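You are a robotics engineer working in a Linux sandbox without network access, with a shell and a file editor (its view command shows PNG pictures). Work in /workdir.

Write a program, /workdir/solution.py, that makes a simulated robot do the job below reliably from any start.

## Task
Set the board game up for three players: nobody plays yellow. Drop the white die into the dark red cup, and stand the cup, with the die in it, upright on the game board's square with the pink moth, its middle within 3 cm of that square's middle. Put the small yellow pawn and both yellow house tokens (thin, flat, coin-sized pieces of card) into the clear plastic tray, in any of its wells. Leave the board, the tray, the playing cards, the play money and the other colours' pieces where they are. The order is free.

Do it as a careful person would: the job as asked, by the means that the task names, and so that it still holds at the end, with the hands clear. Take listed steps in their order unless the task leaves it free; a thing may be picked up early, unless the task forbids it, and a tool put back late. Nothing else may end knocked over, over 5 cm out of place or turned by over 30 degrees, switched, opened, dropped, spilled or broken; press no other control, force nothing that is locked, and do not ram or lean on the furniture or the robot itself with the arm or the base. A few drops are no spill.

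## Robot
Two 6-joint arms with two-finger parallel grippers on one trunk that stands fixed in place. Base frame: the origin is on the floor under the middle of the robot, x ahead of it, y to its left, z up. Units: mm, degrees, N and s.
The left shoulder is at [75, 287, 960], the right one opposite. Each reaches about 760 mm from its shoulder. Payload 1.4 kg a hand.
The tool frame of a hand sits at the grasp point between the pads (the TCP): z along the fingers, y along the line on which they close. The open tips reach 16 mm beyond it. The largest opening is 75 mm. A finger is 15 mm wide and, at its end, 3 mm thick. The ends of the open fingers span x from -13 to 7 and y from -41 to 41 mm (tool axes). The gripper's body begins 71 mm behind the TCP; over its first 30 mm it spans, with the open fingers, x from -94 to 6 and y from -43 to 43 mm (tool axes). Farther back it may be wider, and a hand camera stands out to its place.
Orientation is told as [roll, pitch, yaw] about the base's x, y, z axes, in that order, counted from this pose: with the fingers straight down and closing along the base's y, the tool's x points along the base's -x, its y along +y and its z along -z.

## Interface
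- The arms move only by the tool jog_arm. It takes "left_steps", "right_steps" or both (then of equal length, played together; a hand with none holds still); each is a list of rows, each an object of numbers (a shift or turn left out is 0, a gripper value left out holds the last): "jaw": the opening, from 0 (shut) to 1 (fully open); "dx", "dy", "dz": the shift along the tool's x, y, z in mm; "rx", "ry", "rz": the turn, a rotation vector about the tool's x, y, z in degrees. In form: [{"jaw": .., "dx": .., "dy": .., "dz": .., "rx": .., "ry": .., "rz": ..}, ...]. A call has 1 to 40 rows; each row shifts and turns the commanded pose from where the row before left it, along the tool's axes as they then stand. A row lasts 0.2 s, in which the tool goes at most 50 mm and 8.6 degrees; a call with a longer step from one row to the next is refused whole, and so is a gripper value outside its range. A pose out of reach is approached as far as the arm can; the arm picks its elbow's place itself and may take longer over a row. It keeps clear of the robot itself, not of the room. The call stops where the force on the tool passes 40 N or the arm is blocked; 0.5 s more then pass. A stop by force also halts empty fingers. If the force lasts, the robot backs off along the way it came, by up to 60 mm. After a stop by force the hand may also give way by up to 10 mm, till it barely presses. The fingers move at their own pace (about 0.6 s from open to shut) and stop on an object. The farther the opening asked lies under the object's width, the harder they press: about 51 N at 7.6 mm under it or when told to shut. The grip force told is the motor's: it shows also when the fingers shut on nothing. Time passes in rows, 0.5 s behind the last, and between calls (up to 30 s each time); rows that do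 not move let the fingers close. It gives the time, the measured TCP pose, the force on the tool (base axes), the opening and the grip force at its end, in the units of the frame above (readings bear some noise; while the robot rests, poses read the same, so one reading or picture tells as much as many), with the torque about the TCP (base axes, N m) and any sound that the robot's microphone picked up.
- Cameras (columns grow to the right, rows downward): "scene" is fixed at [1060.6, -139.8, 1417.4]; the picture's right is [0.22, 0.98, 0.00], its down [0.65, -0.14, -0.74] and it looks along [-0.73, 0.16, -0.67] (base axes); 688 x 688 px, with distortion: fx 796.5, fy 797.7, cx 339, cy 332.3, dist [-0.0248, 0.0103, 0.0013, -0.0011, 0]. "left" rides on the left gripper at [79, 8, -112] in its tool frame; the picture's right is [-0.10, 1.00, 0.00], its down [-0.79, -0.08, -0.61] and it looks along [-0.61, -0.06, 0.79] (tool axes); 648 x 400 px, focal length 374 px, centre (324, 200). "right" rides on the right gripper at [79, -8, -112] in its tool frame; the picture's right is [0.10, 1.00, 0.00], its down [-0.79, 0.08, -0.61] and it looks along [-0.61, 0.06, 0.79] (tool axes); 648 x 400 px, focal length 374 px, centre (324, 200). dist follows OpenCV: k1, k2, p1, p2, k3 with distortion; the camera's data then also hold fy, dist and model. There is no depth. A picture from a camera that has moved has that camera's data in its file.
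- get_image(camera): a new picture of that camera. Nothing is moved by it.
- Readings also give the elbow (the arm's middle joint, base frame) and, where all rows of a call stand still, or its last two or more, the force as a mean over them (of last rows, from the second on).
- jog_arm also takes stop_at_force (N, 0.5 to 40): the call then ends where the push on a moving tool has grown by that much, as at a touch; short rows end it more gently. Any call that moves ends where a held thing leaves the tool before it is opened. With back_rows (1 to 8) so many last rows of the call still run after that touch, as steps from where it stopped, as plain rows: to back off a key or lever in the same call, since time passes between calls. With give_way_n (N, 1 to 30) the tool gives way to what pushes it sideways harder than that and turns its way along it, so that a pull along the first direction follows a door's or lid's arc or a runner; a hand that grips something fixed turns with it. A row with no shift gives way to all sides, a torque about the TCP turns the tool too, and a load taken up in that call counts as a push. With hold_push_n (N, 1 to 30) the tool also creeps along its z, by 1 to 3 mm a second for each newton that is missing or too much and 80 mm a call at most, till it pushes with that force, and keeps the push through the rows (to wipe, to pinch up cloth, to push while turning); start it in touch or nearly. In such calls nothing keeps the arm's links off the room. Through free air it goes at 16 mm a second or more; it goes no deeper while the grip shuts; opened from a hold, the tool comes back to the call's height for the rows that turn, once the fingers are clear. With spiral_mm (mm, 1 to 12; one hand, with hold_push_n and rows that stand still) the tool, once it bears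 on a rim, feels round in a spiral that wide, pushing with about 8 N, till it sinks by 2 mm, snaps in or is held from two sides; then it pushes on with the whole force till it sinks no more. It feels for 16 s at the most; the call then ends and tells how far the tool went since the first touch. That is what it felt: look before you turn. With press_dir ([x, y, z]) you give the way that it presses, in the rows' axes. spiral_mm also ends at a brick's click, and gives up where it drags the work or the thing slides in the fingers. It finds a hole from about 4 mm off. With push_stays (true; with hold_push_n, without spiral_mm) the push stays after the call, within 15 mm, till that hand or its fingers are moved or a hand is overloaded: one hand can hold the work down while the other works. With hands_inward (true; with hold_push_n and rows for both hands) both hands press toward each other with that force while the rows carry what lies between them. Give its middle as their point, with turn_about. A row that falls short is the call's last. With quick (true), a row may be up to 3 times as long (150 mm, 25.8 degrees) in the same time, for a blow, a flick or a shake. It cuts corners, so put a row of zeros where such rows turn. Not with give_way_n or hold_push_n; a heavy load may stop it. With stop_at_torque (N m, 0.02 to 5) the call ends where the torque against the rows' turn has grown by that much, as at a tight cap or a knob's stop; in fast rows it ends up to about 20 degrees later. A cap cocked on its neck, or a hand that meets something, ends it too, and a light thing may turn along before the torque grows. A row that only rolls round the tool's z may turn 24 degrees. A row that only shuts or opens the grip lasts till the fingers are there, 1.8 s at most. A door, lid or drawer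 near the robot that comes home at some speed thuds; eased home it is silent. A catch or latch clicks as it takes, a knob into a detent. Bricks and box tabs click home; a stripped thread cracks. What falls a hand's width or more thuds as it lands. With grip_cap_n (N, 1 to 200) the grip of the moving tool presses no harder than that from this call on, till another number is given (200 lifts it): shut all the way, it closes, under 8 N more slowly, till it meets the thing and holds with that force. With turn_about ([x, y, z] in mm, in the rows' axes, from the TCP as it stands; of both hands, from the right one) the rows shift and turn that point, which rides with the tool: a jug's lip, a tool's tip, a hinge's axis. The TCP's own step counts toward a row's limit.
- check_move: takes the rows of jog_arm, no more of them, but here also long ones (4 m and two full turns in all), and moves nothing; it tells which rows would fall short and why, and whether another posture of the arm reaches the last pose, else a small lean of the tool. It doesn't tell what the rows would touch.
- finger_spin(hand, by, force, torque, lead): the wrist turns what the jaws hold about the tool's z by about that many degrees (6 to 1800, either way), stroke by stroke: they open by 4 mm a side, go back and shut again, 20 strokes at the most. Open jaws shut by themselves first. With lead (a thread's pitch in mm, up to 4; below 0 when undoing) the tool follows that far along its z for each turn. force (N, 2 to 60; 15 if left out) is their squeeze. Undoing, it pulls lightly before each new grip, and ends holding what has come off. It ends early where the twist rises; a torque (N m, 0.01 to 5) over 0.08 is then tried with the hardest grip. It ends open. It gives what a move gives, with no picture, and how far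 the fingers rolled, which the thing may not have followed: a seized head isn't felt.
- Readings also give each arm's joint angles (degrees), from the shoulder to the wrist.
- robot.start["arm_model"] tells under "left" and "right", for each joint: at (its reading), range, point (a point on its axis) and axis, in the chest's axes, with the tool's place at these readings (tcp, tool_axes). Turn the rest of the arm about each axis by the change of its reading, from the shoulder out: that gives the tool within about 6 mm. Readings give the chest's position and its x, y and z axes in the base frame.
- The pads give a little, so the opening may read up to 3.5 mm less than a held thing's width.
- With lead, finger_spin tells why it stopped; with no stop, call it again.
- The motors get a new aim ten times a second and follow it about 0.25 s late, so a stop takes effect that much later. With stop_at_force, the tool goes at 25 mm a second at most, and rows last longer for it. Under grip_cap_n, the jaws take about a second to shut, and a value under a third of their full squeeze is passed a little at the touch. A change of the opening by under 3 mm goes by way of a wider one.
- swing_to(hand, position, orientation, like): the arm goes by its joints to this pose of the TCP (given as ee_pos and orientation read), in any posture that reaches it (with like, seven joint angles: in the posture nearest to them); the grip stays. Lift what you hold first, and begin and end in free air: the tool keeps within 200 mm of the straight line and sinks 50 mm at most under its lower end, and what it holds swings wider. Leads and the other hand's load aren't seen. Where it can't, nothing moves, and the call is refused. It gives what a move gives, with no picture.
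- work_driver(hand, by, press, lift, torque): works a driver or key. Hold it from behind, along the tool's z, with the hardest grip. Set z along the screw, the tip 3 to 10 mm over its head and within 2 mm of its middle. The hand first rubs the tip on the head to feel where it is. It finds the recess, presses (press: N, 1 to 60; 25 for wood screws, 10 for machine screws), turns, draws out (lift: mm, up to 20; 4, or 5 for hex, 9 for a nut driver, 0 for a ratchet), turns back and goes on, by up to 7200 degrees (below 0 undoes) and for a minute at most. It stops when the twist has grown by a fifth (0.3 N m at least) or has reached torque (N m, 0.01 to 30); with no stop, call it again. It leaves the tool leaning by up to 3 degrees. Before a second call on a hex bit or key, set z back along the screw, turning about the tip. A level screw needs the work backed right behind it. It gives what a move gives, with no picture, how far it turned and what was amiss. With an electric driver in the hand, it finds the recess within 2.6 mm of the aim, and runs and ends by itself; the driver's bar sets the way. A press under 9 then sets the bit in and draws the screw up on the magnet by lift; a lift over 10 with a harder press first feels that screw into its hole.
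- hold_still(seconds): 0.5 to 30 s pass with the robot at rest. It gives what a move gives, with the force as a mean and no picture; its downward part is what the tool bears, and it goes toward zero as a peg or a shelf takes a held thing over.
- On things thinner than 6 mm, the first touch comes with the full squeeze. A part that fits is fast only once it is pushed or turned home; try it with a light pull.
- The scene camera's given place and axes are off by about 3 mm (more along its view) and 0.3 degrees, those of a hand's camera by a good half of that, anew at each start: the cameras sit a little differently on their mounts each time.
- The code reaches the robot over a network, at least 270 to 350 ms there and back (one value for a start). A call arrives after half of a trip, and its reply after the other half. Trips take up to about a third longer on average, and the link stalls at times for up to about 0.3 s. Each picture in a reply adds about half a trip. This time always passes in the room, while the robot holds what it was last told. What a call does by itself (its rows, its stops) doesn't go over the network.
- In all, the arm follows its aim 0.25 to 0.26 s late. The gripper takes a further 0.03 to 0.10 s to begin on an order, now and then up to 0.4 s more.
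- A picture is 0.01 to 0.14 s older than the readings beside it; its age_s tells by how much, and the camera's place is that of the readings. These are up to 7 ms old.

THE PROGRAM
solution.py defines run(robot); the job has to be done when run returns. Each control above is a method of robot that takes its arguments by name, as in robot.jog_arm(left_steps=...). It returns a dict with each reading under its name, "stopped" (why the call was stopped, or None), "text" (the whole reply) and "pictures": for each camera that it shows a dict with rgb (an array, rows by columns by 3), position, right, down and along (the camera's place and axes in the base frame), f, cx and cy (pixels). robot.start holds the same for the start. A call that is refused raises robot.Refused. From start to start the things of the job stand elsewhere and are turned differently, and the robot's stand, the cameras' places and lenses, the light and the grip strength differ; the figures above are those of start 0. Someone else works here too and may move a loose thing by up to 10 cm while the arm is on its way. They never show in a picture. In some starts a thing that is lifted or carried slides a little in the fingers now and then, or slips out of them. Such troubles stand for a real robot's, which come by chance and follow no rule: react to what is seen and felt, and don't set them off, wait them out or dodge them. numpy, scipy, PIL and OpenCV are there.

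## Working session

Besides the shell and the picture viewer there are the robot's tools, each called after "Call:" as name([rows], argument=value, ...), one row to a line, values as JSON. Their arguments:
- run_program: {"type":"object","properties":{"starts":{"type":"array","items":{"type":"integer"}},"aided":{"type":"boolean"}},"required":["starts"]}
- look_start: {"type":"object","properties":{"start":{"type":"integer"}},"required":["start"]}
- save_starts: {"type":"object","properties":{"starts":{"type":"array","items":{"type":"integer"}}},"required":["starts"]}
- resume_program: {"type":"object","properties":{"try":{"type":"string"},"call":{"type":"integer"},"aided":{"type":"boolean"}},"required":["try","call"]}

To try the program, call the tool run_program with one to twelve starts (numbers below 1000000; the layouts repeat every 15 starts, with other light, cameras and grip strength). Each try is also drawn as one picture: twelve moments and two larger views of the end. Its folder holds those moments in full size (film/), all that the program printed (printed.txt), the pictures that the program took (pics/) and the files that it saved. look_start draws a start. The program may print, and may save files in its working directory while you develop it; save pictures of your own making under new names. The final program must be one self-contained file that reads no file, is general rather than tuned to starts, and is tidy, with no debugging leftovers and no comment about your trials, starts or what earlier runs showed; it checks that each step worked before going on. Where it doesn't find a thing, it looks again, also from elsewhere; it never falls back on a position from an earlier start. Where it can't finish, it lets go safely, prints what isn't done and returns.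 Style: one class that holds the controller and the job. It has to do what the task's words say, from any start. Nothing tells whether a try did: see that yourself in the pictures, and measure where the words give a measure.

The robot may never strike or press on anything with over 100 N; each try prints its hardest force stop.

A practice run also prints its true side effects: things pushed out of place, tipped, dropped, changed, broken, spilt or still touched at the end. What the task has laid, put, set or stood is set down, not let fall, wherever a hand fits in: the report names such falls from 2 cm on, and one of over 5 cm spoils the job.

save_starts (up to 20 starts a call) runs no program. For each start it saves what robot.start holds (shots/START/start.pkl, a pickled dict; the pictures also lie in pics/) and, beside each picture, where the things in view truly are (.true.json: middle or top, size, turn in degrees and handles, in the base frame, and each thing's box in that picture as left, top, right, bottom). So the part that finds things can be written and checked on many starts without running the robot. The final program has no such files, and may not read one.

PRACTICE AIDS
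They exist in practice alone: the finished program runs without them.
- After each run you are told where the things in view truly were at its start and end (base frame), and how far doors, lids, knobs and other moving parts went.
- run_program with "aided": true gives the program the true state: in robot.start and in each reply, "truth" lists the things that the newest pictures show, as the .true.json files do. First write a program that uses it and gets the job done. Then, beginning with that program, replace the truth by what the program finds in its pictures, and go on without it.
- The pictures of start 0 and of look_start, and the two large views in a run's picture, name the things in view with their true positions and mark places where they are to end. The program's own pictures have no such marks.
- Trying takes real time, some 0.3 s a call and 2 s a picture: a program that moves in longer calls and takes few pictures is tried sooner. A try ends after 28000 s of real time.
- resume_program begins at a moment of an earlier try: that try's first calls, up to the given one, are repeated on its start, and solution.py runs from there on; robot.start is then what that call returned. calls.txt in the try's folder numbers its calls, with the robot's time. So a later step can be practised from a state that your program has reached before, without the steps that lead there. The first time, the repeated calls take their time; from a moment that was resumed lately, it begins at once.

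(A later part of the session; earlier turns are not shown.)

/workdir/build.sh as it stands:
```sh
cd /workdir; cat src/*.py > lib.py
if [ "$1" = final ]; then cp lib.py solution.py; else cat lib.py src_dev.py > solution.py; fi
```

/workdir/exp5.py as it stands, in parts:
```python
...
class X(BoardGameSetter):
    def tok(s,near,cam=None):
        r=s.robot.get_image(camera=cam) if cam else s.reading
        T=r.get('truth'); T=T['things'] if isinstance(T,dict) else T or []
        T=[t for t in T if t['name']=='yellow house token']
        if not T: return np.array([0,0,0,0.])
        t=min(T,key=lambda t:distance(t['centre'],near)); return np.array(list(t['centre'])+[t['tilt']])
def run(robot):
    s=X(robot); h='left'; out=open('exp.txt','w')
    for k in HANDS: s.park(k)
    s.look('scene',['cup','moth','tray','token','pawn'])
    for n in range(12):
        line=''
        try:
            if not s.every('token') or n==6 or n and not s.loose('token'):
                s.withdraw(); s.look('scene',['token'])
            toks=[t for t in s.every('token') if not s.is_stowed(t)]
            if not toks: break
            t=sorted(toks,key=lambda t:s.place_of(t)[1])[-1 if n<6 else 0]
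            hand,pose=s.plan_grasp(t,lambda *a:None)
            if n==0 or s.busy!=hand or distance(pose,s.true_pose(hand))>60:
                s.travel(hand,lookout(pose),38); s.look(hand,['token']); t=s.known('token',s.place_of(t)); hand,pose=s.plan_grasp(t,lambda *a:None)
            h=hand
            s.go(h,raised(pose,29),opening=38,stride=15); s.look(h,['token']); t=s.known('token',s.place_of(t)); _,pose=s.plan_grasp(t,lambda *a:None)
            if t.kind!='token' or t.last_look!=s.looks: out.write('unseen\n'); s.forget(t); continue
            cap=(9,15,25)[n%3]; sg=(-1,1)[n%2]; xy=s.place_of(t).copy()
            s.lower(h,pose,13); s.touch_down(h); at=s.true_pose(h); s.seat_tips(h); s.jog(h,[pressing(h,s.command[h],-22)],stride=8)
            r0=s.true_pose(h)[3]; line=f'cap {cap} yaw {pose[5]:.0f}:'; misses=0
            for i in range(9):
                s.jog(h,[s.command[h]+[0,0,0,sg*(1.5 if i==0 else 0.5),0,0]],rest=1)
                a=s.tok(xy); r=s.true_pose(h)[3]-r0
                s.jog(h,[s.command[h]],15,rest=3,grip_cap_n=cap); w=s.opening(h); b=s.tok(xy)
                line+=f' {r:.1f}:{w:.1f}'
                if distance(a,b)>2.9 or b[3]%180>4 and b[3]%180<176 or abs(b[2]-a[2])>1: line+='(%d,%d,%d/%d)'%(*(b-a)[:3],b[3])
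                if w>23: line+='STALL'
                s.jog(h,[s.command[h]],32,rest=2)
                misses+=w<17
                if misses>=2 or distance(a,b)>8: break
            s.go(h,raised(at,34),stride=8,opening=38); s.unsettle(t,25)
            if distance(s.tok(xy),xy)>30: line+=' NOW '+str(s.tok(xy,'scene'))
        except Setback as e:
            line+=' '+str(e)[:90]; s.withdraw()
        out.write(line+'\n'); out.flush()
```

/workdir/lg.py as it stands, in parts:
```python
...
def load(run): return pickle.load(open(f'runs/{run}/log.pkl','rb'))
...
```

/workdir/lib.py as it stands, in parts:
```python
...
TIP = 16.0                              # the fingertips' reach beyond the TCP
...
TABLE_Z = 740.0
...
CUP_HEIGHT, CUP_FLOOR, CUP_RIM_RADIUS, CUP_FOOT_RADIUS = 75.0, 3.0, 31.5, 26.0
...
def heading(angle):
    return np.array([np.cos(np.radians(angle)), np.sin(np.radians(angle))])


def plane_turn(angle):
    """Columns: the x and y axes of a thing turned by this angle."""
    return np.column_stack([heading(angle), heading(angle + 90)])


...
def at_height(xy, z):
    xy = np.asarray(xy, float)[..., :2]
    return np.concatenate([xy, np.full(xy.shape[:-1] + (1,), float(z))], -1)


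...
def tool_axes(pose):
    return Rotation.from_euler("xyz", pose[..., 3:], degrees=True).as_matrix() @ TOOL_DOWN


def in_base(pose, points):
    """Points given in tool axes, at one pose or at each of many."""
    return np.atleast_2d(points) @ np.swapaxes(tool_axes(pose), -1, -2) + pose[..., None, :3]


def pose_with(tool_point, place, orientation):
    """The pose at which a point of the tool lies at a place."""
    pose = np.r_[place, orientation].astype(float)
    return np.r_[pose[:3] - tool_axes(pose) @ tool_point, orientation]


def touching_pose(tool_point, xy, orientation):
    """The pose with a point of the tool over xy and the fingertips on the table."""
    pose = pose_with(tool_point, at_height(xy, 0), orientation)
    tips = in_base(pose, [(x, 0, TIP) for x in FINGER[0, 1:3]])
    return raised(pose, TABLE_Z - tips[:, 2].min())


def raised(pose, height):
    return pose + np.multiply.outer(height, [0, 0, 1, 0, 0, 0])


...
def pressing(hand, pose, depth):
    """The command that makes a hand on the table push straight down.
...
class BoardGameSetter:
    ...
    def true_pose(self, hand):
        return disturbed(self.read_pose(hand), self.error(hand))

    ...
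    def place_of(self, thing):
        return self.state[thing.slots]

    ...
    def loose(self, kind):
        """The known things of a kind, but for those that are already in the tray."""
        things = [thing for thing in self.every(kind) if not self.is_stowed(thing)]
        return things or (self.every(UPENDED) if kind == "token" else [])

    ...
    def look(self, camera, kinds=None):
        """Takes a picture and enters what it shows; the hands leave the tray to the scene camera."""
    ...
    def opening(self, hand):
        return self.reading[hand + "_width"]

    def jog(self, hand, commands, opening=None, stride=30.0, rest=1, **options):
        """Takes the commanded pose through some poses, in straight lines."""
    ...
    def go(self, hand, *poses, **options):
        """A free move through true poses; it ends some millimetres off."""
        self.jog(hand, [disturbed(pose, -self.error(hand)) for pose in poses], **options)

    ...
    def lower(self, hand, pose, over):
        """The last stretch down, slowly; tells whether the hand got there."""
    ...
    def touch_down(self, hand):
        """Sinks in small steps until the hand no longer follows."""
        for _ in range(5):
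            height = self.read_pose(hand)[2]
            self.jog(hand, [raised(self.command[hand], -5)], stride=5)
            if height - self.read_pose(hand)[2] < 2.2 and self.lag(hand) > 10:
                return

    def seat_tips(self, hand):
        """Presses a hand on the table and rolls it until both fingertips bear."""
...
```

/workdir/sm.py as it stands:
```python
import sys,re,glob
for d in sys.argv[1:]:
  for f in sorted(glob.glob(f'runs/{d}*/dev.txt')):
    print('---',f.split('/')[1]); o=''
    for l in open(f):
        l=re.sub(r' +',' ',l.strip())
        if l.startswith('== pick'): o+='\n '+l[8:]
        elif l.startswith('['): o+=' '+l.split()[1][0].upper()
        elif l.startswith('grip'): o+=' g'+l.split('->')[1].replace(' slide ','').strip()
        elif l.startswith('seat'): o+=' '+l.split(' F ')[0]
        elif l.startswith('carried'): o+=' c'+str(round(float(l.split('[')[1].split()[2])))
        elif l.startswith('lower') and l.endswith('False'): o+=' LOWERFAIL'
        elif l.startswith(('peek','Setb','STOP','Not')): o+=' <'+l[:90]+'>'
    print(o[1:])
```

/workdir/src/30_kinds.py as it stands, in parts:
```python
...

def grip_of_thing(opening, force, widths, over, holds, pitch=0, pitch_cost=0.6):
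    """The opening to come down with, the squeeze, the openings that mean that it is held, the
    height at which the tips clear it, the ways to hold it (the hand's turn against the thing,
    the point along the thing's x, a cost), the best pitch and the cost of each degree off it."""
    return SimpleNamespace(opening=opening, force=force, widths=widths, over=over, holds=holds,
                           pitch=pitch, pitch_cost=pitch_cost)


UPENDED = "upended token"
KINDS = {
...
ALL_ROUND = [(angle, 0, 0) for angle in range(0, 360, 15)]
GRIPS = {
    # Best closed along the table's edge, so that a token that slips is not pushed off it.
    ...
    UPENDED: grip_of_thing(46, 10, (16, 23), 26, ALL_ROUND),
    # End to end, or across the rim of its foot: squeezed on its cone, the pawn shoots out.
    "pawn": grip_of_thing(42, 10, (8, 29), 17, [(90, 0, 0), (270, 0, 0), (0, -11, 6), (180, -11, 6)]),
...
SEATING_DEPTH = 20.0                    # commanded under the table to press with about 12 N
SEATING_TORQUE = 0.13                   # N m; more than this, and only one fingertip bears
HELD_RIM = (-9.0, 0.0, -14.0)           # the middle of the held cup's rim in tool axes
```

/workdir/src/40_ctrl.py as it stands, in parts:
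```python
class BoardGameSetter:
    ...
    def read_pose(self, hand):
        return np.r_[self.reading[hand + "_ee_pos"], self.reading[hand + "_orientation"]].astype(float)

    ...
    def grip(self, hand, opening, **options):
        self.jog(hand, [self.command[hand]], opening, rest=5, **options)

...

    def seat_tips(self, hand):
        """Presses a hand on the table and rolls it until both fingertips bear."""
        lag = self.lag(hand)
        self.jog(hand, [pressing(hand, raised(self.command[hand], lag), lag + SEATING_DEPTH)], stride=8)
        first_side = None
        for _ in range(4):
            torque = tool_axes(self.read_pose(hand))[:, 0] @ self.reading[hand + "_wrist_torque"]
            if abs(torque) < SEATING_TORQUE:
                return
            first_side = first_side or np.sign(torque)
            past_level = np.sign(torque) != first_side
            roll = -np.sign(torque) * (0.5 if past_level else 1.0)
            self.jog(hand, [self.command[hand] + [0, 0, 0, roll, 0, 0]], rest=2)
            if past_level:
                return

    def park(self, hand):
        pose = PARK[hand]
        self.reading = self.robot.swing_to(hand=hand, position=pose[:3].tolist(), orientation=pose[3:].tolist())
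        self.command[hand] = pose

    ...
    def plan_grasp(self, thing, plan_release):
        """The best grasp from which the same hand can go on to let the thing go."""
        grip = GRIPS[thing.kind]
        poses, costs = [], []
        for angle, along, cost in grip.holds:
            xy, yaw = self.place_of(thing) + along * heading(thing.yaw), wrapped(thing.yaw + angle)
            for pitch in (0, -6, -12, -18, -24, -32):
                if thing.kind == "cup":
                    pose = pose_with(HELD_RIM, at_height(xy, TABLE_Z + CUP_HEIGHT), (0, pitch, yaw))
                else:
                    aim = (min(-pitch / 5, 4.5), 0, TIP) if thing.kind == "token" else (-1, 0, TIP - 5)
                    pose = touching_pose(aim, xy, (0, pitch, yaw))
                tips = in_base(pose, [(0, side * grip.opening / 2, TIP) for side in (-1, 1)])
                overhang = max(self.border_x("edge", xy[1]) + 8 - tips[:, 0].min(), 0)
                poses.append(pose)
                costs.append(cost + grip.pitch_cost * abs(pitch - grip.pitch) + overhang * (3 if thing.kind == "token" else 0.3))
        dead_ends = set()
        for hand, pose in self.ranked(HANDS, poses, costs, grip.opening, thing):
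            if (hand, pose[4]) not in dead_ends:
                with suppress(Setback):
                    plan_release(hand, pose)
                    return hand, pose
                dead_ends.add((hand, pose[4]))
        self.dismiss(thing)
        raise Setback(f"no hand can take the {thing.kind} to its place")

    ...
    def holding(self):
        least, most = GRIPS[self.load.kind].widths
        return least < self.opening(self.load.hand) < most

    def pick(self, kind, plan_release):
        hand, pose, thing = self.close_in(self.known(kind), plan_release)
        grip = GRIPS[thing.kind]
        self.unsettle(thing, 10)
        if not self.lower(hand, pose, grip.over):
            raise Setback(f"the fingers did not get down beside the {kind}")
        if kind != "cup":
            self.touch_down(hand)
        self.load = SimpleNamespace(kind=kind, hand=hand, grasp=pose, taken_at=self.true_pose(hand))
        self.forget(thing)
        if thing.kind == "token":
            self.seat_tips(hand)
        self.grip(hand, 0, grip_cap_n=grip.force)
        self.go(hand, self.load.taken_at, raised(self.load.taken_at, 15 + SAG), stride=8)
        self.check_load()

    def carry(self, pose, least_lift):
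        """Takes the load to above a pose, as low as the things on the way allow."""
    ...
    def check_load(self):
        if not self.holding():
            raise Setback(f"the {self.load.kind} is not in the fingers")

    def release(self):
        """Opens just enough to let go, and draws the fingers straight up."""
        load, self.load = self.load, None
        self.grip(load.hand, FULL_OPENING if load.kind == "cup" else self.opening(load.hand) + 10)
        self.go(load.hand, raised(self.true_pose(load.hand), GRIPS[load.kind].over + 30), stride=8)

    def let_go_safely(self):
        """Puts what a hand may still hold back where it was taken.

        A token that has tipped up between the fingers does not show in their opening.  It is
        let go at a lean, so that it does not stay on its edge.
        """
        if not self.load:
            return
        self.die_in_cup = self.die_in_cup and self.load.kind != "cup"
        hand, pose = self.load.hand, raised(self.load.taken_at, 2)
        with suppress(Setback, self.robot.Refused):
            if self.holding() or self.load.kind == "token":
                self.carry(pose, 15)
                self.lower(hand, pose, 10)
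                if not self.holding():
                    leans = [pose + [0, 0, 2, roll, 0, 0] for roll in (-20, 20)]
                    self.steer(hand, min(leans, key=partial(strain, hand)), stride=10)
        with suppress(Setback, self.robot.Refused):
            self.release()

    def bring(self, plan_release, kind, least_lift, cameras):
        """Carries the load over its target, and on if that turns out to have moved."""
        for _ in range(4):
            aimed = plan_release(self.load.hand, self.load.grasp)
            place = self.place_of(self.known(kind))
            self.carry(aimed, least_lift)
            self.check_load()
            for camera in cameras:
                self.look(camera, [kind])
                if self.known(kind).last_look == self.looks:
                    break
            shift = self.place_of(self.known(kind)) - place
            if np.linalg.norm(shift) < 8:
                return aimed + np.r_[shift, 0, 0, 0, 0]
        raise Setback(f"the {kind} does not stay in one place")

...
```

```bash
cd /workdir && ls runs/024_start100/pics | tr '\n' ' ' && python - <<'E'
import cv2,glob,numpy as np
F=[f for f in sorted(glob.glob('runs/024_start100/pics/*_left.png'))][-2:]+[f for f in sorted(glob.glob('runs/020_start102/pics/*_left.png'))][-1:]+[f for f in sorted(glob.glob('runs/021_start102/pics/*_left.png'))][-1:]
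ims=[cv2.resize(cv2.imread(f)[100:220,244:404],None,fx=4,fy=4,interpolation=cv2.INTER_CUBIC) for f in F]
cv2.imwrite('v/m.png',np.vstack([np.hstack(ims[:2]),np.hstack(ims[2:])]))
E
```

```text
146_left.json 146_left.png 148_left.json 148_left.png 
```

View /workdir/v/m.png

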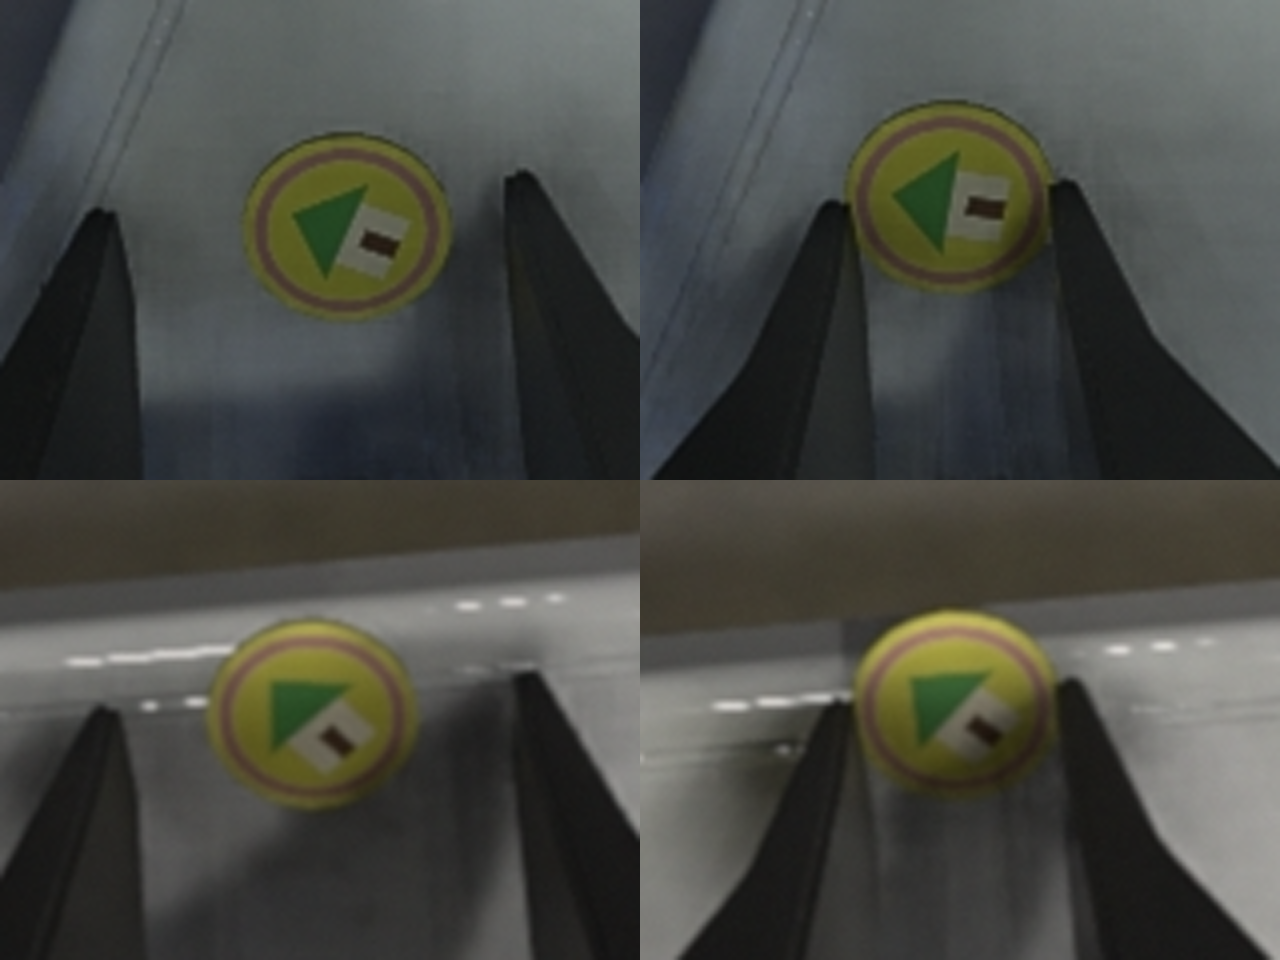

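```bash
cd /workdir && python - <<'E'
s=open('exp5.py').read()
a=s.index("            cap=(9,15,25)"); b=s.index("            s.go(h,raised(at,34)")
s=s[:a]+'''            cap=(22,12)[n%2]; xy=s.place_of(t).copy(); dx=[3,-8,4,5,-11,6,2,-13,5,4,-10,7,3,-6,5,6,-12,4][n]
            pose=pose+np.r_[dx*heading(pose[5]),0,0,0,0]
            s.lower(h,pose,13); s.touch_down(h); at=s.true_pose(h); s.seat_tips(h); s.jog(h,[pressing(h,s.command[h],-22)],stride=8)
            p=s.true_pose(h); off=(in_base(p,(0,0,TIP))[0,:2]-xy)@plane_turn(p[5])
            s.look(h,['token']); p=s.true_pose(h); off2=(in_base(p,(0,0,TIP))[0,:2]-s.place_of(t))@plane_turn(p[5])
            line=f'cap {cap} yaw {pose[5]:.0f} dx {dx} off {off[0]:.1f} seen {int(t.last_look==s.looks)} {off2[0]:.1f},{off2[1]:.1f}:'
            a=s.tok(xy); s.jog(h,[s.command[h]],15,rest=3,grip_cap_n=cap); w=s.opening(h); b=s.tok(xy)
            line+=f' w {w:.1f} '+'(%d,%d,%d/%d)'%(*((b-a)[:2]@plane_turn(p[5])).round(),(b-a)[2],b[3])
            if w>17.8:
                s.go(h,raised(at,15),stride=8); line+=f' up {s.opening(h):.1f}'
                at[:2]+=np.clip(home[n>=9]-xy,-15,15); s.lower(h,raised(at,3),8)
            s.jog(h,[s.command[h]],38,rest=2)
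'''+s[b:]
s=s.replace("for n in range(12):","home=[s.place_of(t)+[8,0] for t in sorted(s.loose('token'),key=lambda t:-s.place_of(t)[1])]\n    for n in range(18):").replace("n==6","n==9").replace("n<6","n<9")
open('exp6.py','w').write(s)
E
cat lib.py exp6.py > solution.py
```

```text
(no output)
```

Call:
run_program(starts=[28,29], aided=true)

```text
start 28: the program ran to its end; ended at 480 s after 285 calls; force stops 0; side effects: none; picture: runs/026_start28/film.png
truly, at the start (base frame, mm): die middle [347.0, 15.0, 746.0], turned -157.0 degrees; dice cup middle [399.0, -98.0, 778.0], turned -50.0 degrees; pink moth square top [495.0, -169.0, 741.0], turned -90.0 degrees; yellow pawn middle [375.0, 103.0, 745.0], turned -90.0 degrees; clear game tray middle [566.0, 117.0, 753.0], turned 107.0 degrees; yellow house token middle [403.0, 298.0, 740.0], turned -179.0 degrees; yellow house token middle [450.0, 314.0, 740.0], turned -151.0 degrees; yellow-backed silver whale card middle [403.0, -197.0, 746.0]; yellow-backed golden moth card middle [400.0, -197.0, 744.0]; yellow-backed white egret card middle [403.0, -197.0, 745.0]; yellow-backed night moth card middle [399.0, -197.0, 743.0]; yellow-backed red crane card middle [402.0, -198.0, 745.0]; yellow-backed sand crab card middle [397.0, -199.0, 742.0]; yellow-backed purple crab card middle [393.0, -199.0, 740.0]; yellow-backed turtle card middle [395.0, -201.0, 741.0]; yellow-backed speckled hen card middle [401.0, -200.0, 744.0]
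truly, at the end (base frame, mm): die middle [347.0, 15.0, 746.0], turned -157.0 degrees; dice cup middle [399.0, -98.0, 778.0], turned -50.0 degrees; pink moth square top [495.0, -169.0, 741.0], turned -90.0 degrees; yellow pawn middle [375.0, 103.0, 745.0], turned -90.0 degrees; clear game tray middle [648.0, 150.0, 753.0], turned 106.0 degrees; yellow house token middle [410.0, 299.0, 740.0], turned 48.0 degrees; yellow house token middle [425.0, 313.0, 740.0], turned -90.0 degrees; blue-backed golden carp card middle [404.0, -302.0, 746.0]; blue-backed golden pheasant card middle [407.0, -303.0, 745.0]; blue-backed pink moth card middle [399.0, -297.0, 740.0]; blue-backed squid card middle [400.0, -307.0, 741.0]; blue-backed green carp card middle [407.0, -298.0, 745.0]; blue-backed blue whale card middle [402.0, -293.0, 741.0]; blue-backed yellow fish card middle [403.0, -309.0, 742.0]; blue-backed red beetle card middle [405.0, -307.0, 743.0]; blue-backed brown snail card middle [407.0, -306.0, 744.0]

start 29: the program ran to its end; ended at 506 s after 302 calls; force stops 0; side effects: none; picture: runs/026_start29/film.png
truly, at the start (base frame, mm): die middle [348.0, -27.0, 746.0], turned 30.0 degrees; dice cup middle [375.0, -123.0, 778.0], turned 169.0 degrees; pink moth square top [495.0, -219.0, 741.0], turned -90.0 degrees; yellow pawn middle [375.0, 53.0, 745.0], turned -90.0 degrees; clear game tray middle [542.0, 84.0, 753.0], turned -178.0 degrees; yellow house token middle [402.0, 242.0, 740.0], turned -14.0 degrees; yellow house token middle [404.0, 315.0, 740.0], turned -81.0 degrees; yellow-backed silver whale card middle [403.0, -247.0, 746.0]; yellow-backed golden moth card middle [400.0, -247.0, 744.0]; yellow-backed white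 egret card middle [403.0, -247.0, 745.0]; yellow-backed red crane card middle [402.0, -248.0, 745.0]; yellow-backed night moth card middle [399.0, -247.0, 743.0]; yellow-backed sand crab card middle [397.0, -249.0, 742.0]; yellow-backed speckled hen card middle [401.0, -250.0, 744.0]; yellow-backed purple crab card middle [393.0, -249.0, 740.0]; yellow-backed turtle card middle [395.0, -251.0, 741.0]
truly, at the end (base frame, mm): die middle [348.0, -27.0, 746.0], turned 30.0 degrees; dice cup middle [375.0, -123.0, 778.0], turned 169.0 degrees; pink moth square top [495.0, -219.0, 741.0], turned -90.0 degrees; yellow pawn middle [375.0, 53.0, 745.0], turned -90.0 degrees; clear game tray middle [542.0, 84.0, 753.0], turned -178.0 degrees; yellow house token middle [413.0, 247.0, 740.0], turned 1.0 degrees; yellow house token middle [412.0, 318.0, 740.0], turned -17.0 degrees; yellow-backed turtle card middle [395.0, -251.0, 741.0]; yellow-backed purple crab card middle [393.0, -249.0, 740.0]; yellow-backed sand crab card middle [397.0, -249.0, 742.0]; blue-backed golden carp card middle [404.0, -352.0, 746.0]; yellow-backed golden moth card middle [400.0, -247.0, 744.0]; yellow-backed silver whale card middle [403.0, -247.0, 746.0]; yellow-backed night moth card middle [399.0, -247.0, 743.0]; yellow-backed red crane card middle [402.0, -248.0, 745.0]; yellow-backed speckled hen card middle [401.0, -250.0, 744.0]
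```

```bash
cd /workdir && for f in runs/026*/exp.txt; do sort -k8 -n $f; echo; done
```

```text
cap 12 yaw 15 dx -13 off -14.0 seen 1 -13.9,-2.1: w 15.5 (15,-5,0/0)
cap 22 yaw 45 dx -12 off -14.0 seen 1 -13.3,0.8: w 16.6 (3,3,0/0)
cap 22 yaw 60 dx -11 off -12.7 seen 1 -12.1,-0.3: w 15.3 (3,3,0/0)
cap 22 yaw 0 dx -10 off -9.4 seen 1 -9.1,-0.4: w 19.3 (0,1,0/0) up 19.3
cap 12 yaw 15 dx -6 off -7.7 seen 1 -7.4,0.4: w 19.4 (2,1,1/1) up 19.4
cap 12 yaw 0 dx -8 off -7.6 seen 1 -7.0,-2.2: w 15.8 (-6,0,0/0)
cap 12 yaw 0 dx 4 off 0.6 seen 1 0.6,0.2: w 18.9 (5,2,3/16) a move ended early: stopped in row 5 (left hand): the held thing left the tool; the comman
cap 22 yaw 15 dx 2 off 1.4 seen 1 1.3,1.1: w 19.3 (0,2,0/0) up 19.3
cap 12 yaw 30 dx 4 off 3.7 seen 1 4.1,1.5: w 19.3 (0,4,1/0) up 19.3
cap 12 yaw 45 dx 5 off 3.9 seen 1 4.3,-1.1: w 15.0 (-12,1,0/0)
cap 22 yaw 15 dx 5 off 3.9 seen 1 3.8,-1.4: w 19.3 (0,1,1/0) up 19.3
cap 22 yaw 0 dx 3 off 4.1 seen 1 4.2,0.9: w 17.9 (-16,2,0/0) up 17.4
cap 22 yaw 15 dx 4 off 5.4 seen 1 5.3,-1.4: w 15.4 (-8,2,0/0)
cap 22 yaw 30 dx 3 off 5.7 seen 1 6.3,-3.0: w 15.7 (-24,0,0/0)
cap 12 yaw 45 dx 6 off 5.8 seen 1 6.5,-3.0: w 19.6 (-1,-2,0/3) up 19.6
cap 12 yaw 45 dx 6 off 6.1 seen 1 6.5,-0.7: w 15.8 (-25,-6,0/0)
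cap 22 yaw 15 dx 5 off 6.1 seen 1 6.0,0.9: w 15.1 (-9,1,0/0)
cap 12 yaw 30 dx 7 off 10.9 seen 1 11.2,-5.4: w 15.6 (-1,-2,0/0)

cap 12 yaw 0 dx -13 off -12.6 seen 1 -12.7,1.9: w 15.4 (3,5,0/0)
cap 22 yaw 15 dx -10 off -11.0 seen 1 -10.1,-0.0: w 15.3 (5,2,0/0)
cap 22 yaw 15 dx -12 off -11.0 seen 1 -10.3,-0.0: w 18.6 (4,3,0/0) up 14.9
cap 22 yaw 0 dx -11 off -10.2 seen 1 -9.8,0.4: w 14.0 (13,5,0/0)
cap 12 yaw 0 dx -8 off -8.0 seen 1 -7.2,0.5: w 19.6 (0,2,1/0) up 19.6
cap 12 yaw 15 dx -6 off -5.8 seen 1 -4.8,1.1: w 19.5 (1,4,1/2) up 19.5
cap 22 yaw 0 dx 2 off 1.0 seen 1 1.6,2.3: w 19.5 (0,4,1/0) up 19.5
cap 22 yaw 0 dx 3 off 2.3 seen 1 2.5,-0.7: w 19.6 (-1,1,1/0) up 19.6
cap 12 yaw 15 dx 4 off 4.0 seen 1 3.8,0.6: w 19.9 (0,4,1/0) up 19.9
cap 12 yaw 0 dx 5 off 4.5 seen 1 4.4,1.0: w 19.3 (0,3,1/0) up 19.3
cap 12 yaw 15 dx 4 off 5.2 seen 1 5.6,0.0: w 19.4 (1,4,1/1) up 19.4
cap 12 yaw 15 dx 6 off 5.4 seen 1 5.5,-1.4: w 19.5 (1,2,1/0) up 19.5
cap 22 yaw 15 dx 3 off 5.4 seen 1 5.9,-1.7: w 19.5 (-1,1,1/0) up 19.5
cap 12 yaw 0 dx 6 off 5.6 seen 1 5.5,-0.9: w 15.3 (0,3,3/13)
cap 22 yaw 15 dx 5 off 7.1 seen 1 7.7,0.3: w 19.4 (1,2,1/0) up 19.4
cap 22 yaw 0 dx 5 off 8.0 seen 1 8.0,-0.0: w 19.1 (0,2,0/0) up 19.1
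cap 22 yaw 0 dx 4 off 8.3 seen 1 7.8,-0.4: w 19.5 (0,2,1/0) up 19.5
cap 12 yaw 15 dx 7 off 9.3 seen 1 9.8,-0.7: w 15.2 (-6,3,0/0)
```

```bash
cd /workdir && python sm.py 009 011 016 | grep -E '^ (pawn|die)' | grep -oE '^ (pawn|die)|g[0-9.]+' | tr '\n' ' ' | sed 's/  /\n/g' | awk '{print $1,$2}' | sort | awk '{a[$1]=a[$1]" "$2} END{for(k in a)print k,a[k]}'
python - <<'E'
def edit(path,pairs):
    s=open(path).read()
    for a,b in pairs:
        assert s.count(a)==1,a
        s=s.replace(a,b)
    open(path,'w').write(s)
s=open('src/30_kinds.py').read()
edit('src/30_kinds.py',[(s[s.index('def grip_of_thing'):s.index('UPENDED = ')],'''def grip_of_thing(opening, force, widths, over, holds, pitch=0, pitch_cost=0.6, shut=0):
    """The opening to come down with, the squeeze, the openings that mean that it is held, the
    height at which the tips clear it, the ways to hold it (the hand's turn against the thing,
    the point along the thing's x, a cost), the best pitch, the cost of each degree off it, and
    the opening to shut to."""
    return SimpleNamespace(opening=opening, force=force, widths=widths, over=over, holds=holds,
                           pitch=pitch, pitch_cost=pitch_cost, shut=shut)


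'''),(s[s.index('GRIPS = {'):s.index('    # End to end')],'''ALONG_THE_EDGE = [(angle, 0, 8 * heading(angle)[1] ** 2) for angle, _, _ in ALL_ROUND]
GRIPS = {
    # By its rim. The fingers stop just under its width, so that a miss does not squeeze it upright.
    "token": grip_of_thing(38, 18, (17.8, 23), 13, ALONG_THE_EDGE, pitch_cost=2, shut=15),
    # By its faces it is too thin to show in the opening; a look into the tray tells whether it came along.
    UPENDED: grip_of_thing(46, 12, (-5, 23), 26, ALONG_THE_EDGE),
''')])
s=open('src/40_ctrl.py').read()
edit('src/40_ctrl.py',[
(s[s.index('    def seat_tips'):s.index('    def park')],'''    def seat_tips(self, hand):
        """Presses a hand on the table, rolls it until both fingertips bear, and eases off so that they can slide."""
        lag = self.lag(hand)
        self.jog(hand, [pressing(hand, raised(self.command[hand], lag), lag + SEATING_DEPTH)], stride=8)
        sides = set()
        for _ in range(4):
            torque = tool_axes(self.read_pose(hand))[:, 0] @ self.reading[hand + "_wrist_torque"]
            if abs(torque) < SEATING_TORQUE or len(sides) > 1:
                break
            sides.add(np.sign(torque))
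            self.jog(hand, [self.command[hand] - [0, 0, 0, np.sign(torque) / len(sides), 0, 0]], rest=2)
        self.jog(hand, [pressing(hand, self.command[hand], -SEATING_DEPTH - 2)], stride=8)

'''),
('''                if thing.kind == "cup":
                    pose = pose_with(HELD_RIM, at_height(xy, TABLE_Z + CUP_HEIGHT), (0, pitch, yaw))
                else:
                    aim = (min(-pitch / 5, 4.5), 0, TIP) if thing.kind == "token" else (-1, 0, TIP - 5)
                    pose = touching_pose(aim, xy, (0, pitch, yaw))
''','''                if thing.kind == "cup":
                    pose = pose_with(HELD_RIM, at_height(xy, TABLE_Z + CUP_HEIGHT), (0, pitch, yaw))
                elif thing.kind == "token":
                    # The middle of the pads' ends; of leaning pads only the low corner reaches a token.
                    pose = touching_pose((min(-4 - pitch / 2, 2.5), 0, TIP), xy, (0, pitch, yaw))
                else:
                    pose = touching_pose((-2, 0, TIP - 5), xy, (0, pitch, yaw))
'''),
('''                costs.append(cost + grip.pitch_cost * abs(pitch - grip.pitch) + overhang * (3 if thing.kind == "token" else 0.3))
''','''                costs.append(cost + grip.pitch_cost * abs(pitch - grip.pitch)
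                             + overhang * (3 if thing.kind == "token" else 0.3))
'''),
('''        self.load = SimpleNamespace(kind=kind, hand=hand,''','''        self.load = SimpleNamespace(kind=thing.kind, hand=hand,'''),
('''        self.grip(hand, 0, grip_cap_n=grip.force)
''','''        self.grip(hand, grip.shut, grip_cap_n=grip.force)
        self.check_load()
'''),
(s[s.index('    def let_go_safely'):s.index('    def bring')],'''    def let_go_safely(self):
        """Puts what a hand may still hold back where it was taken."""
        if not self.load:
            return
        self.die_in_cup = self.die_in_cup and self.load.kind != "cup"
        with suppress(Setback, self.robot.Refused):
            if self.holding():
                pose = raised(self.load.taken_at, 2)
                self.carry(pose, 15)
                self.lower(self.load.hand, pose, 10)
        with suppress(Setback, self.robot.Refused):
            self.release()

'''),
])
E
sh build.sh
```

```text
pawn  g12.6 g25.2 g25.4 g25.4 g25.5 g25.6 g25.6 g25.6 g25.6 g25.7 g25.8 g25.8 g25.9 g25.9 g25.9
die     g12.2 g12.2 g12.3 g12.3 g12.4 g12.4 g12.5 g12.5 g12.5 g12.6 g12.6 g12.6 g12.7 g12.7 g12.7 g12.8
```

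Call:
run_program(starts=[102,106,107,108,109,110])

```text
start 102: the program ran to its end; ended at 290 s after 127 calls; force stops 0; side effects: none; picture: runs/027_start102/film.png
truly, at the start (base frame, mm): die middle [447.0, -50.0, 746.0], turned -154.0 degrees; dice cup middle [433.0, -162.0, 778.0], turned 83.0 degrees; pink moth square top [545.0, -219.0, 741.0], turned -90.0 degrees; yellow pawn middle [425.0, 53.0, 745.0], turned -90.0 degrees; clear game tray middle [570.0, 60.0, 753.0], turned 0.0 degrees; yellow house token middle [388.0, 150.0, 740.0], turned 129.0 degrees; yellow house token middle [390.0, 294.0, 740.0], turned -71.0 degrees; yellow-backed golden moth card middle [450.0, -247.0, 744.0]; yellow-backed silver whale card middle [453.0, -247.0, 746.0]; yellow-backed night moth card middle [449.0, -247.0, 743.0]; yellow-backed white egret card middle [453.0, -247.0, 745.0]; yellow-backed sand crab card middle [447.0, -249.0, 742.0]; yellow-backed purple crab card middle [443.0, -249.0, 740.0]; yellow-backed red crane card middle [452.0, -248.0, 745.0]; yellow-backed turtle card middle [445.0, -251.0, 741.0]; yellow-backed speckled hen card middle [451.0, -250.0, 744.0]
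truly, at the end (base frame, mm): dice cup middle [546.0, -215.0, 778.0], turned 81.0 degrees; pink moth square top [545.0, -219.0, 741.0], turned -90.0 degrees; yellow pawn middle [564.0, 136.0, 749.0], turned -14.0 degrees; clear game tray middle [570.0, 60.0, 753.0], turned 0.0 degrees; yellow house token middle [538.0, 88.0, 744.0], turned 134.0 degrees; yellow house token middle [522.0, 141.0, 744.0], turned -75.0 degrees; yellow-backed purple crab card middle [443.0, -249.0, 740.0]; yellow-backed turtle card middle [445.0, -251.0, 741.0]; yellow-backed sand crab card middle [447.0, -249.0, 742.0]; yellow-backed golden moth card middle [450.0, -247.0, 744.0]; yellow-backed night moth card middle [449.0, -247.0, 743.0]; yellow-backed speckled hen card middle [451.0, -250.0, 744.0]; yellow-backed silver whale card middle [453.0, -247.0, 746.0]; yellow-backed red crane card middle [452.0, -248.0, 745.0]; blue-backed golden carp card middle [454.0, -352.0, 746.0]; blue-backed pink moth card middle [449.0, -347.0, 740.0]
The game is set up for three players.

start 106: the program ran to its end; ended at 634 s after 270 calls; force stops 0; side effects: none; picture: runs/027_start106/film.png
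truly, at the start (base frame, mm): die middle [457.0, 16.0, 746.0], turned 163.0 degrees; dice cup middle [468.0, -107.0, 778.0], turned 98.0 degrees; pink moth square top [545.0, -219.0, 741.0], turned -90.0 degrees; yellow pawn middle [425.0, 53.0, 745.0], turned -90.0 degrees; clear game tray middle [612.0, 191.0, 753.0], turned 126.0 degrees; yellow house token middle [407.0, 153.0, 740.0], turned 81.0 degrees; yellow house token middle [412.0, 309.0, 740.0], turned 82.0 degrees; yellow-backed golden moth card middle [450.0, -247.0, 744.0]; yellow-backed purple crab card middle [443.0, -249.0, 740.0]; yellow-backed night moth card middle [449.0, -247.0, 743.0]; yellow-backed silver whale card middle [453.0, -247.0, 746.0]; yellow-backed sand crab card middle [447.0, -249.0, 742.0]; yellow-backed red crane card middle [452.0, -248.0, 745.0]; yellow-backed turtle card middle [445.0, -251.0, 741.0]; yellow-backed speckled hen card middle [451.0, -250.0, 744.0]; yellow-backed starfish card middle [456.0, -253.0, 742.0]
truly, at the end (base frame, mm): dice cup middle [546.0, -223.0, 778.0], turned 105.0 degrees; pink moth square top [545.0, -219.0, 741.0], turned -90.0 degrees; yellow pawn middle [571.0, 205.0, 749.0], turned -11.0 degrees; clear game tray middle [612.0, 191.0, 753.0], turned 126.0 degrees; yellow house token middle [531.0, 183.0, 744.0], turned 44.0 degrees; yellow house token middle [565.0, 141.0, 744.0], turned 74.0 degrees; yellow-backed purple crab card middle [443.0, -249.0, 740.0]; yellow-backed turtle card middle [445.0, -251.0, 741.0]; yellow-backed sand crab card middle [447.0, -249.0, 742.0]; yellow-backed golden moth card middle [450.0, -247.0, 744.0]; yellow-backed night moth card middle [449.0, -247.0, 743.0]; blue-backed golden carp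 card middle [454.0, -352.0, 746.0]; yellow-backed speckled hen card middle [451.0, -250.0, 744.0]; yellow-backed silver whale card middle [453.0, -247.0, 746.0]; yellow-backed red crane card middle [452.0, -248.0, 745.0]; blue-backed blue whale card middle [452.0, -343.0, 741.0]
truly, parts that move: game box lid turns from 0 (shut) to 150 (open) degrees: -0 at the start, -0 to -0 on the way, -0 at the end
Setback: no clear pose is in reach.
Setback: a move ended early: right hand out of reach, approached as far as the arm can.
Setback: no hand can take the die to its place.
Setback: the die does not show from close by.
Setback: the die does not show from close by.
Setback: the die does not show from close by.
Setback: the die does not show from close by.
Setback: the die does not show from close by.
Setback: the die does not show from close by.
Not done: the die is not in the cup.

start 107: the program ran to its end; ended at 284 s after 130 calls; force stops 0; side effects: none; picture: runs/027_start107/film.png
truly, at the start (base frame, mm): die middle [371.0, 4.0, 746.0], turned -86.0 degrees; dice cup middle [363.0, -83.0, 778.0], turned 0.0 degrees; pink moth square top [495.0, -218.0, 741.0], turned -90.0 degrees; yellow pawn middle [375.0, 53.0, 745.0], turned -90.0 degrees; clear game tray middle [543.0, 106.0, 753.0], turned 159.0 degrees; yellow house token middle [375.0, 177.0, 740.0], turned -112.0 degrees; yellow house token middle [378.0, 275.0, 740.0], turned -34.0 degrees; yellow-backed silver whale card middle [403.0, -246.0, 746.0]; yellow-backed golden moth card middle [401.0, -247.0, 744.0]; yellow-backed white egret card middle [404.0, -247.0, 745.0]; yellow-backed night moth card middle [400.0, -247.0, 743.0]; yellow-backed red crane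 card middle [403.0, -248.0, 745.0]; yellow-backed sand crab card middle [398.0, -249.0, 742.0]; yellow-backed purple crab card middle [394.0, -249.0, 740.0]; yellow-backed turtle card middle [396.0, -251.0, 741.0]; yellow-backed speckled hen card middle [402.0, -250.0, 744.0]
truly, at the end (base frame, mm): dice cup middle [497.0, -219.0, 778.0], turned 0.0 degrees; pink moth square top [496.0, -218.0, 741.0], turned -90.0 degrees; yellow pawn middle [524.0, 74.0, 749.0], turned -11.0 degrees; clear game tray middle [543.0, 106.0, 753.0], turned 159.0 degrees; yellow house token middle [497.0, 99.0, 744.0], turned -105.0 degrees; yellow house token middle [483.0, 50.0, 744.0], turned -45.0 degrees; yellow-backed turtle card middle [396.0, -251.0, 741.0]; yellow-backed purple crab card middle [394.0, -249.0, 740.0]; yellow-backed sand crab card middle [398.0, -249.0, 742.0]; yellow-backed golden moth card middle [401.0, -247.0, 744.0]; yellow-backed silver whale card middle [403.0, -246.0, 746.0]; yellow-backed night moth card middle [400.0, -247.0, 743.0]; yellow-backed red crane card middle [403.0, -248.0, 745.0]; yellow-backed speckled hen card middle [402.0, -250.0, 744.0]; blue-backed golden carp card middle [405.0, -352.0, 746.0]; blue-backed pink moth card middle [400.0, -347.0, 740.0]
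STOP stopped in row 5 (left hand): the held thing left the tool; the commanded pose is now the measured one
Setback: a move ended early: stopped in row 5 (left hand): the held thing left the tool; the commanded pose is now the measured one.
The game is set up for three players.

start 108: the program ran to its end; ended at 384 s after 175 calls; force stops 0; side effects: none; picture: runs/027_start108/film.png
truly, at the start (base frame, mm): die middle [383.0, -22.0, 746.0], turned 19.0 degrees; dice cup middle [365.0, -142.0, 778.0], turned 155.0 degrees; pink moth square top [495.0, -219.0, 741.0], turned -90.0 degrees; yellow pawn middle [375.0, 53.0, 745.0], turned -90.0 degrees; clear game tray middle [562.0, 87.0, 753.0], turned -1.0 degrees; yellow house token middle [406.0, 180.0, 740.0], turned -148.0 degrees; yellow house token middle [400.0, 359.0, 740.0], turned -128.0 degrees; yellow-backed silver whale card middle [403.0, -247.0, 746.0]; yellow-backed golden moth card middle [400.0, -247.0, 744.0]; yellow-backed white egret card middle [403.0, -247.0, 745.0]; yellow-backed night moth card middle [399.0, -247.0, 743.0]; yellow-backed red crane card middle [402.0, -248.0, 745.0]; yellow-backed sand crab card middle [397.0, -249.0, 742.0]; yellow-backed purple crab card middle [393.0, -249.0, 740.0]; yellow-backed turtle card middle [395.0, -251.0, 741.0]; yellow-backed speckled hen card middle [401.0, -250.0, 744.0]
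truly, at the end (base frame, mm): dice cup middle [491.0, -214.0, 778.0], turned 154.0 degrees; pink moth square top [495.0, -218.0, 741.0], turned -90.0 degrees; yellow pawn middle [490.0, 118.0, 749.0], turned 154.0 degrees; clear game tray middle [564.0, 87.0, 753.0], turned -2.0 degrees; yellow house token middle [536.0, 111.0, 744.0], turned -45.0 degrees; yellow house token middle [527.0, 163.0, 744.0], turned -136.0 degrees; yellow-backed turtle card middle [395.0, -251.0, 741.0]; yellow-backed purple crab card middle [393.0, -249.0, 740.0]; yellow-backed sand crab card middle [397.0, -249.0, 742.0]; yellow-backed golden moth card middle [400.0, -247.0, 744.0]; yellow-backed silver whale card middle [403.0, -247.0, 746.0]; blue-backed golden carp card middle [404.0, -352.0, 746.0]; yellow-backed red crane card middle [402.0, -248.0, 745.0]; yellow-backed night moth card middle [399.0, -247.0, 743.0]; yellow-backed speckled hen card middle [401.0, -250.0, 744.0]; blue-backed pink moth card middle [399.0, -347.0, 740.0]
STOP stopped in row 4 (left hand): the held thing left the tool; the commanded pose is now the measured one
Setback: a move ended early: stopped in row 4 (left hand): the held thing left the tool; the commanded pose is now the measured one.
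STOP stopped in row 5 (left hand): the held thing left the tool; the commanded pose is now the measured one
Setback: a move ended early: stopped in row 5 (left hand): the held thing left the tool; the commanded pose is now the measured one.
The game is set up for three players.

start 109: the program ran to its end; ended at 320 s after 145 calls; force stops 0; side effects: none; picture: runs/027_start109/film.png
truly, at the start (base frame, mm): die middle [449.0, 37.0, 746.0], turned -177.0 degrees; dice cup middle [476.0, -171.0, 778.0], turned -174.0 degrees; pink moth square top [595.0, -219.0, 741.0], turned -90.0 degrees; yellow pawn middle [475.0, 53.0, 745.0], turned -90.0 degrees; clear game tray middle [672.0, 171.0, 753.0], turned 134.0 degrees; yellow house token middle [488.0, 227.0, 740.0], turned 43.0 degrees; yellow house token middle [453.0, 185.0, 740.0], turned -43.0 degrees; yellow-backed purple crab card middle [493.0, -249.0, 740.0]; yellow-backed sand crab card middle [497.0, -249.0, 742.0]; yellow-backed golden moth card middle [500.0, -247.0, 744.0]; yellow-backed night moth card middle [499.0, -247.0, 743.0]; yellow-backed turtle card middle [495.0, -251.0, 741.0]; yellow-backed silver whale card middle [503.0, -247.0, 746.0]; yellow-backed white egret card middle [503.0, -247.0, 745.0]; yellow-backed red crane card middle [502.0, -248.0, 745.0]; yellow-backed speckled hen card middle [501.0, -250.0, 744.0]
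truly, at the end (base frame, mm): dice cup middle [603.0, -218.0, 778.0], turned -175.0 degrees; pink moth square top [595.0, -218.0, 741.0], turned -90.0 degrees; yellow pawn middle [596.0, 121.0, 749.0], turned 120.0 degrees; clear game tray middle [672.0, 171.0, 753.0], turned 134.0 degrees; yellow house token middle [641.0, 179.0, 744.0], turned 44.0 degrees; yellow house token middle [603.0, 145.0, 744.0], turned -47.0 degrees; yellow-backed purple crab card middle [493.0, -249.0, 740.0]; yellow-backed turtle card middle [495.0, -251.0, 741.0]; yellow-backed sand crab card middle [497.0, -249.0, 742.0]; yellow-backed golden moth card middle [500.0, -247.0, 744.0]; yellow-backed night moth card middle [499.0, -247.0, 743.0]; yellow-backed speckled hen card middle [501.0, -250.0, 744.0]; yellow-backed red crane card middle [502.0, -248.0, 745.0]; yellow-backed silver whale card middle [503.0, -247.0, 746.0]; blue-backed pink moth card middle [499.0, -347.0, 740.0]; blue-backed golden carp card middle [504.0, -352.0, 746.0]
Setback: no die is in sight.
Setback: no die is in sight.
The game is set up for three players.

start 110: the program ran to its end; ended at 338 s after 143 calls; force stops 0; side effects: none; picture: runs/027_start110/film.png
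truly, at the start (base frame, mm): die middle [338.0, -24.0, 746.0], turned -115.0 degrees; dice cup middle [400.0, -83.0, 778.0], turned 178.0 degrees; pink moth square top [495.0, -218.0, 741.0], turned -90.0 degrees; yellow pawn middle [375.0, 53.0, 745.0], turned -90.0 degrees; clear game tray middle [564.0, 93.0, 753.0], turned -12.0 degrees; yellow house token middle [375.0, 190.0, 740.0], turned -105.0 degrees; yellow house token middle [411.0, 344.0, 740.0], turned -18.0 degrees; yellow-backed silver whale card middle [403.0, -246.0, 746.0]; yellow-backed golden moth card middle [401.0, -247.0, 744.0]; yellow-backed night moth card middle [400.0, -247.0, 743.0]; yellow-backed red crane card middle [403.0, -248.0, 745.0]; yellow-backed sand crab card middle [398.0, -249.0, 742.0]; yellow-backed purple crab card middle [394.0, -249.0, 740.0]; yellow-backed turtle card middle [396.0, -251.0, 741.0]; yellow-backed speckled hen card middle [402.0, -250.0, 744.0]; yellow-backed starfish card middle [407.0, -253.0, 742.0]
truly, at the end (base frame, mm): dice cup middle [488.0, -221.0, 778.0], turned -180.0 degrees; pink moth square top [495.0, -218.0, 741.0], turned -90.0 degrees; yellow pawn middle [508.0, 26.0, 749.0], turned -15.0 degrees; clear game tray middle [564.0, 93.0, 753.0], turned -12.0 degrees; yellow house token middle [546.0, 170.0, 744.0], turned -105.0 degrees; yellow house token middle [541.0, 122.0, 744.0], turned -16.0 degrees; yellow-backed turtle card middle [396.0, -251.0, 741.0]; yellow-backed purple crab card middle [394.0, -249.0, 740.0]; yellow-backed sand crab card middle [398.0, -249.0, 742.0]; blue-backed golden carp card middle [405.0, -352.0, 746.0]; yellow-backed golden moth card middle [401.0, -247.0, 744.0]; yellow-backed silver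 whale card middle [403.0, -246.0, 746.0]; yellow-backed red crane card middle [403.0, -248.0, 745.0]; yellow-backed night moth card middle [400.0, -247.0, 743.0]; yellow-backed speckled hen card middle [402.0, -250.0, 744.0]; blue-backed pink moth card middle [400.0, -347.0, 740.0]
Setback: no die is in sight.
Setback: no die is in sight.
Setback: no die is in sight.
The game is set up for three players.
```

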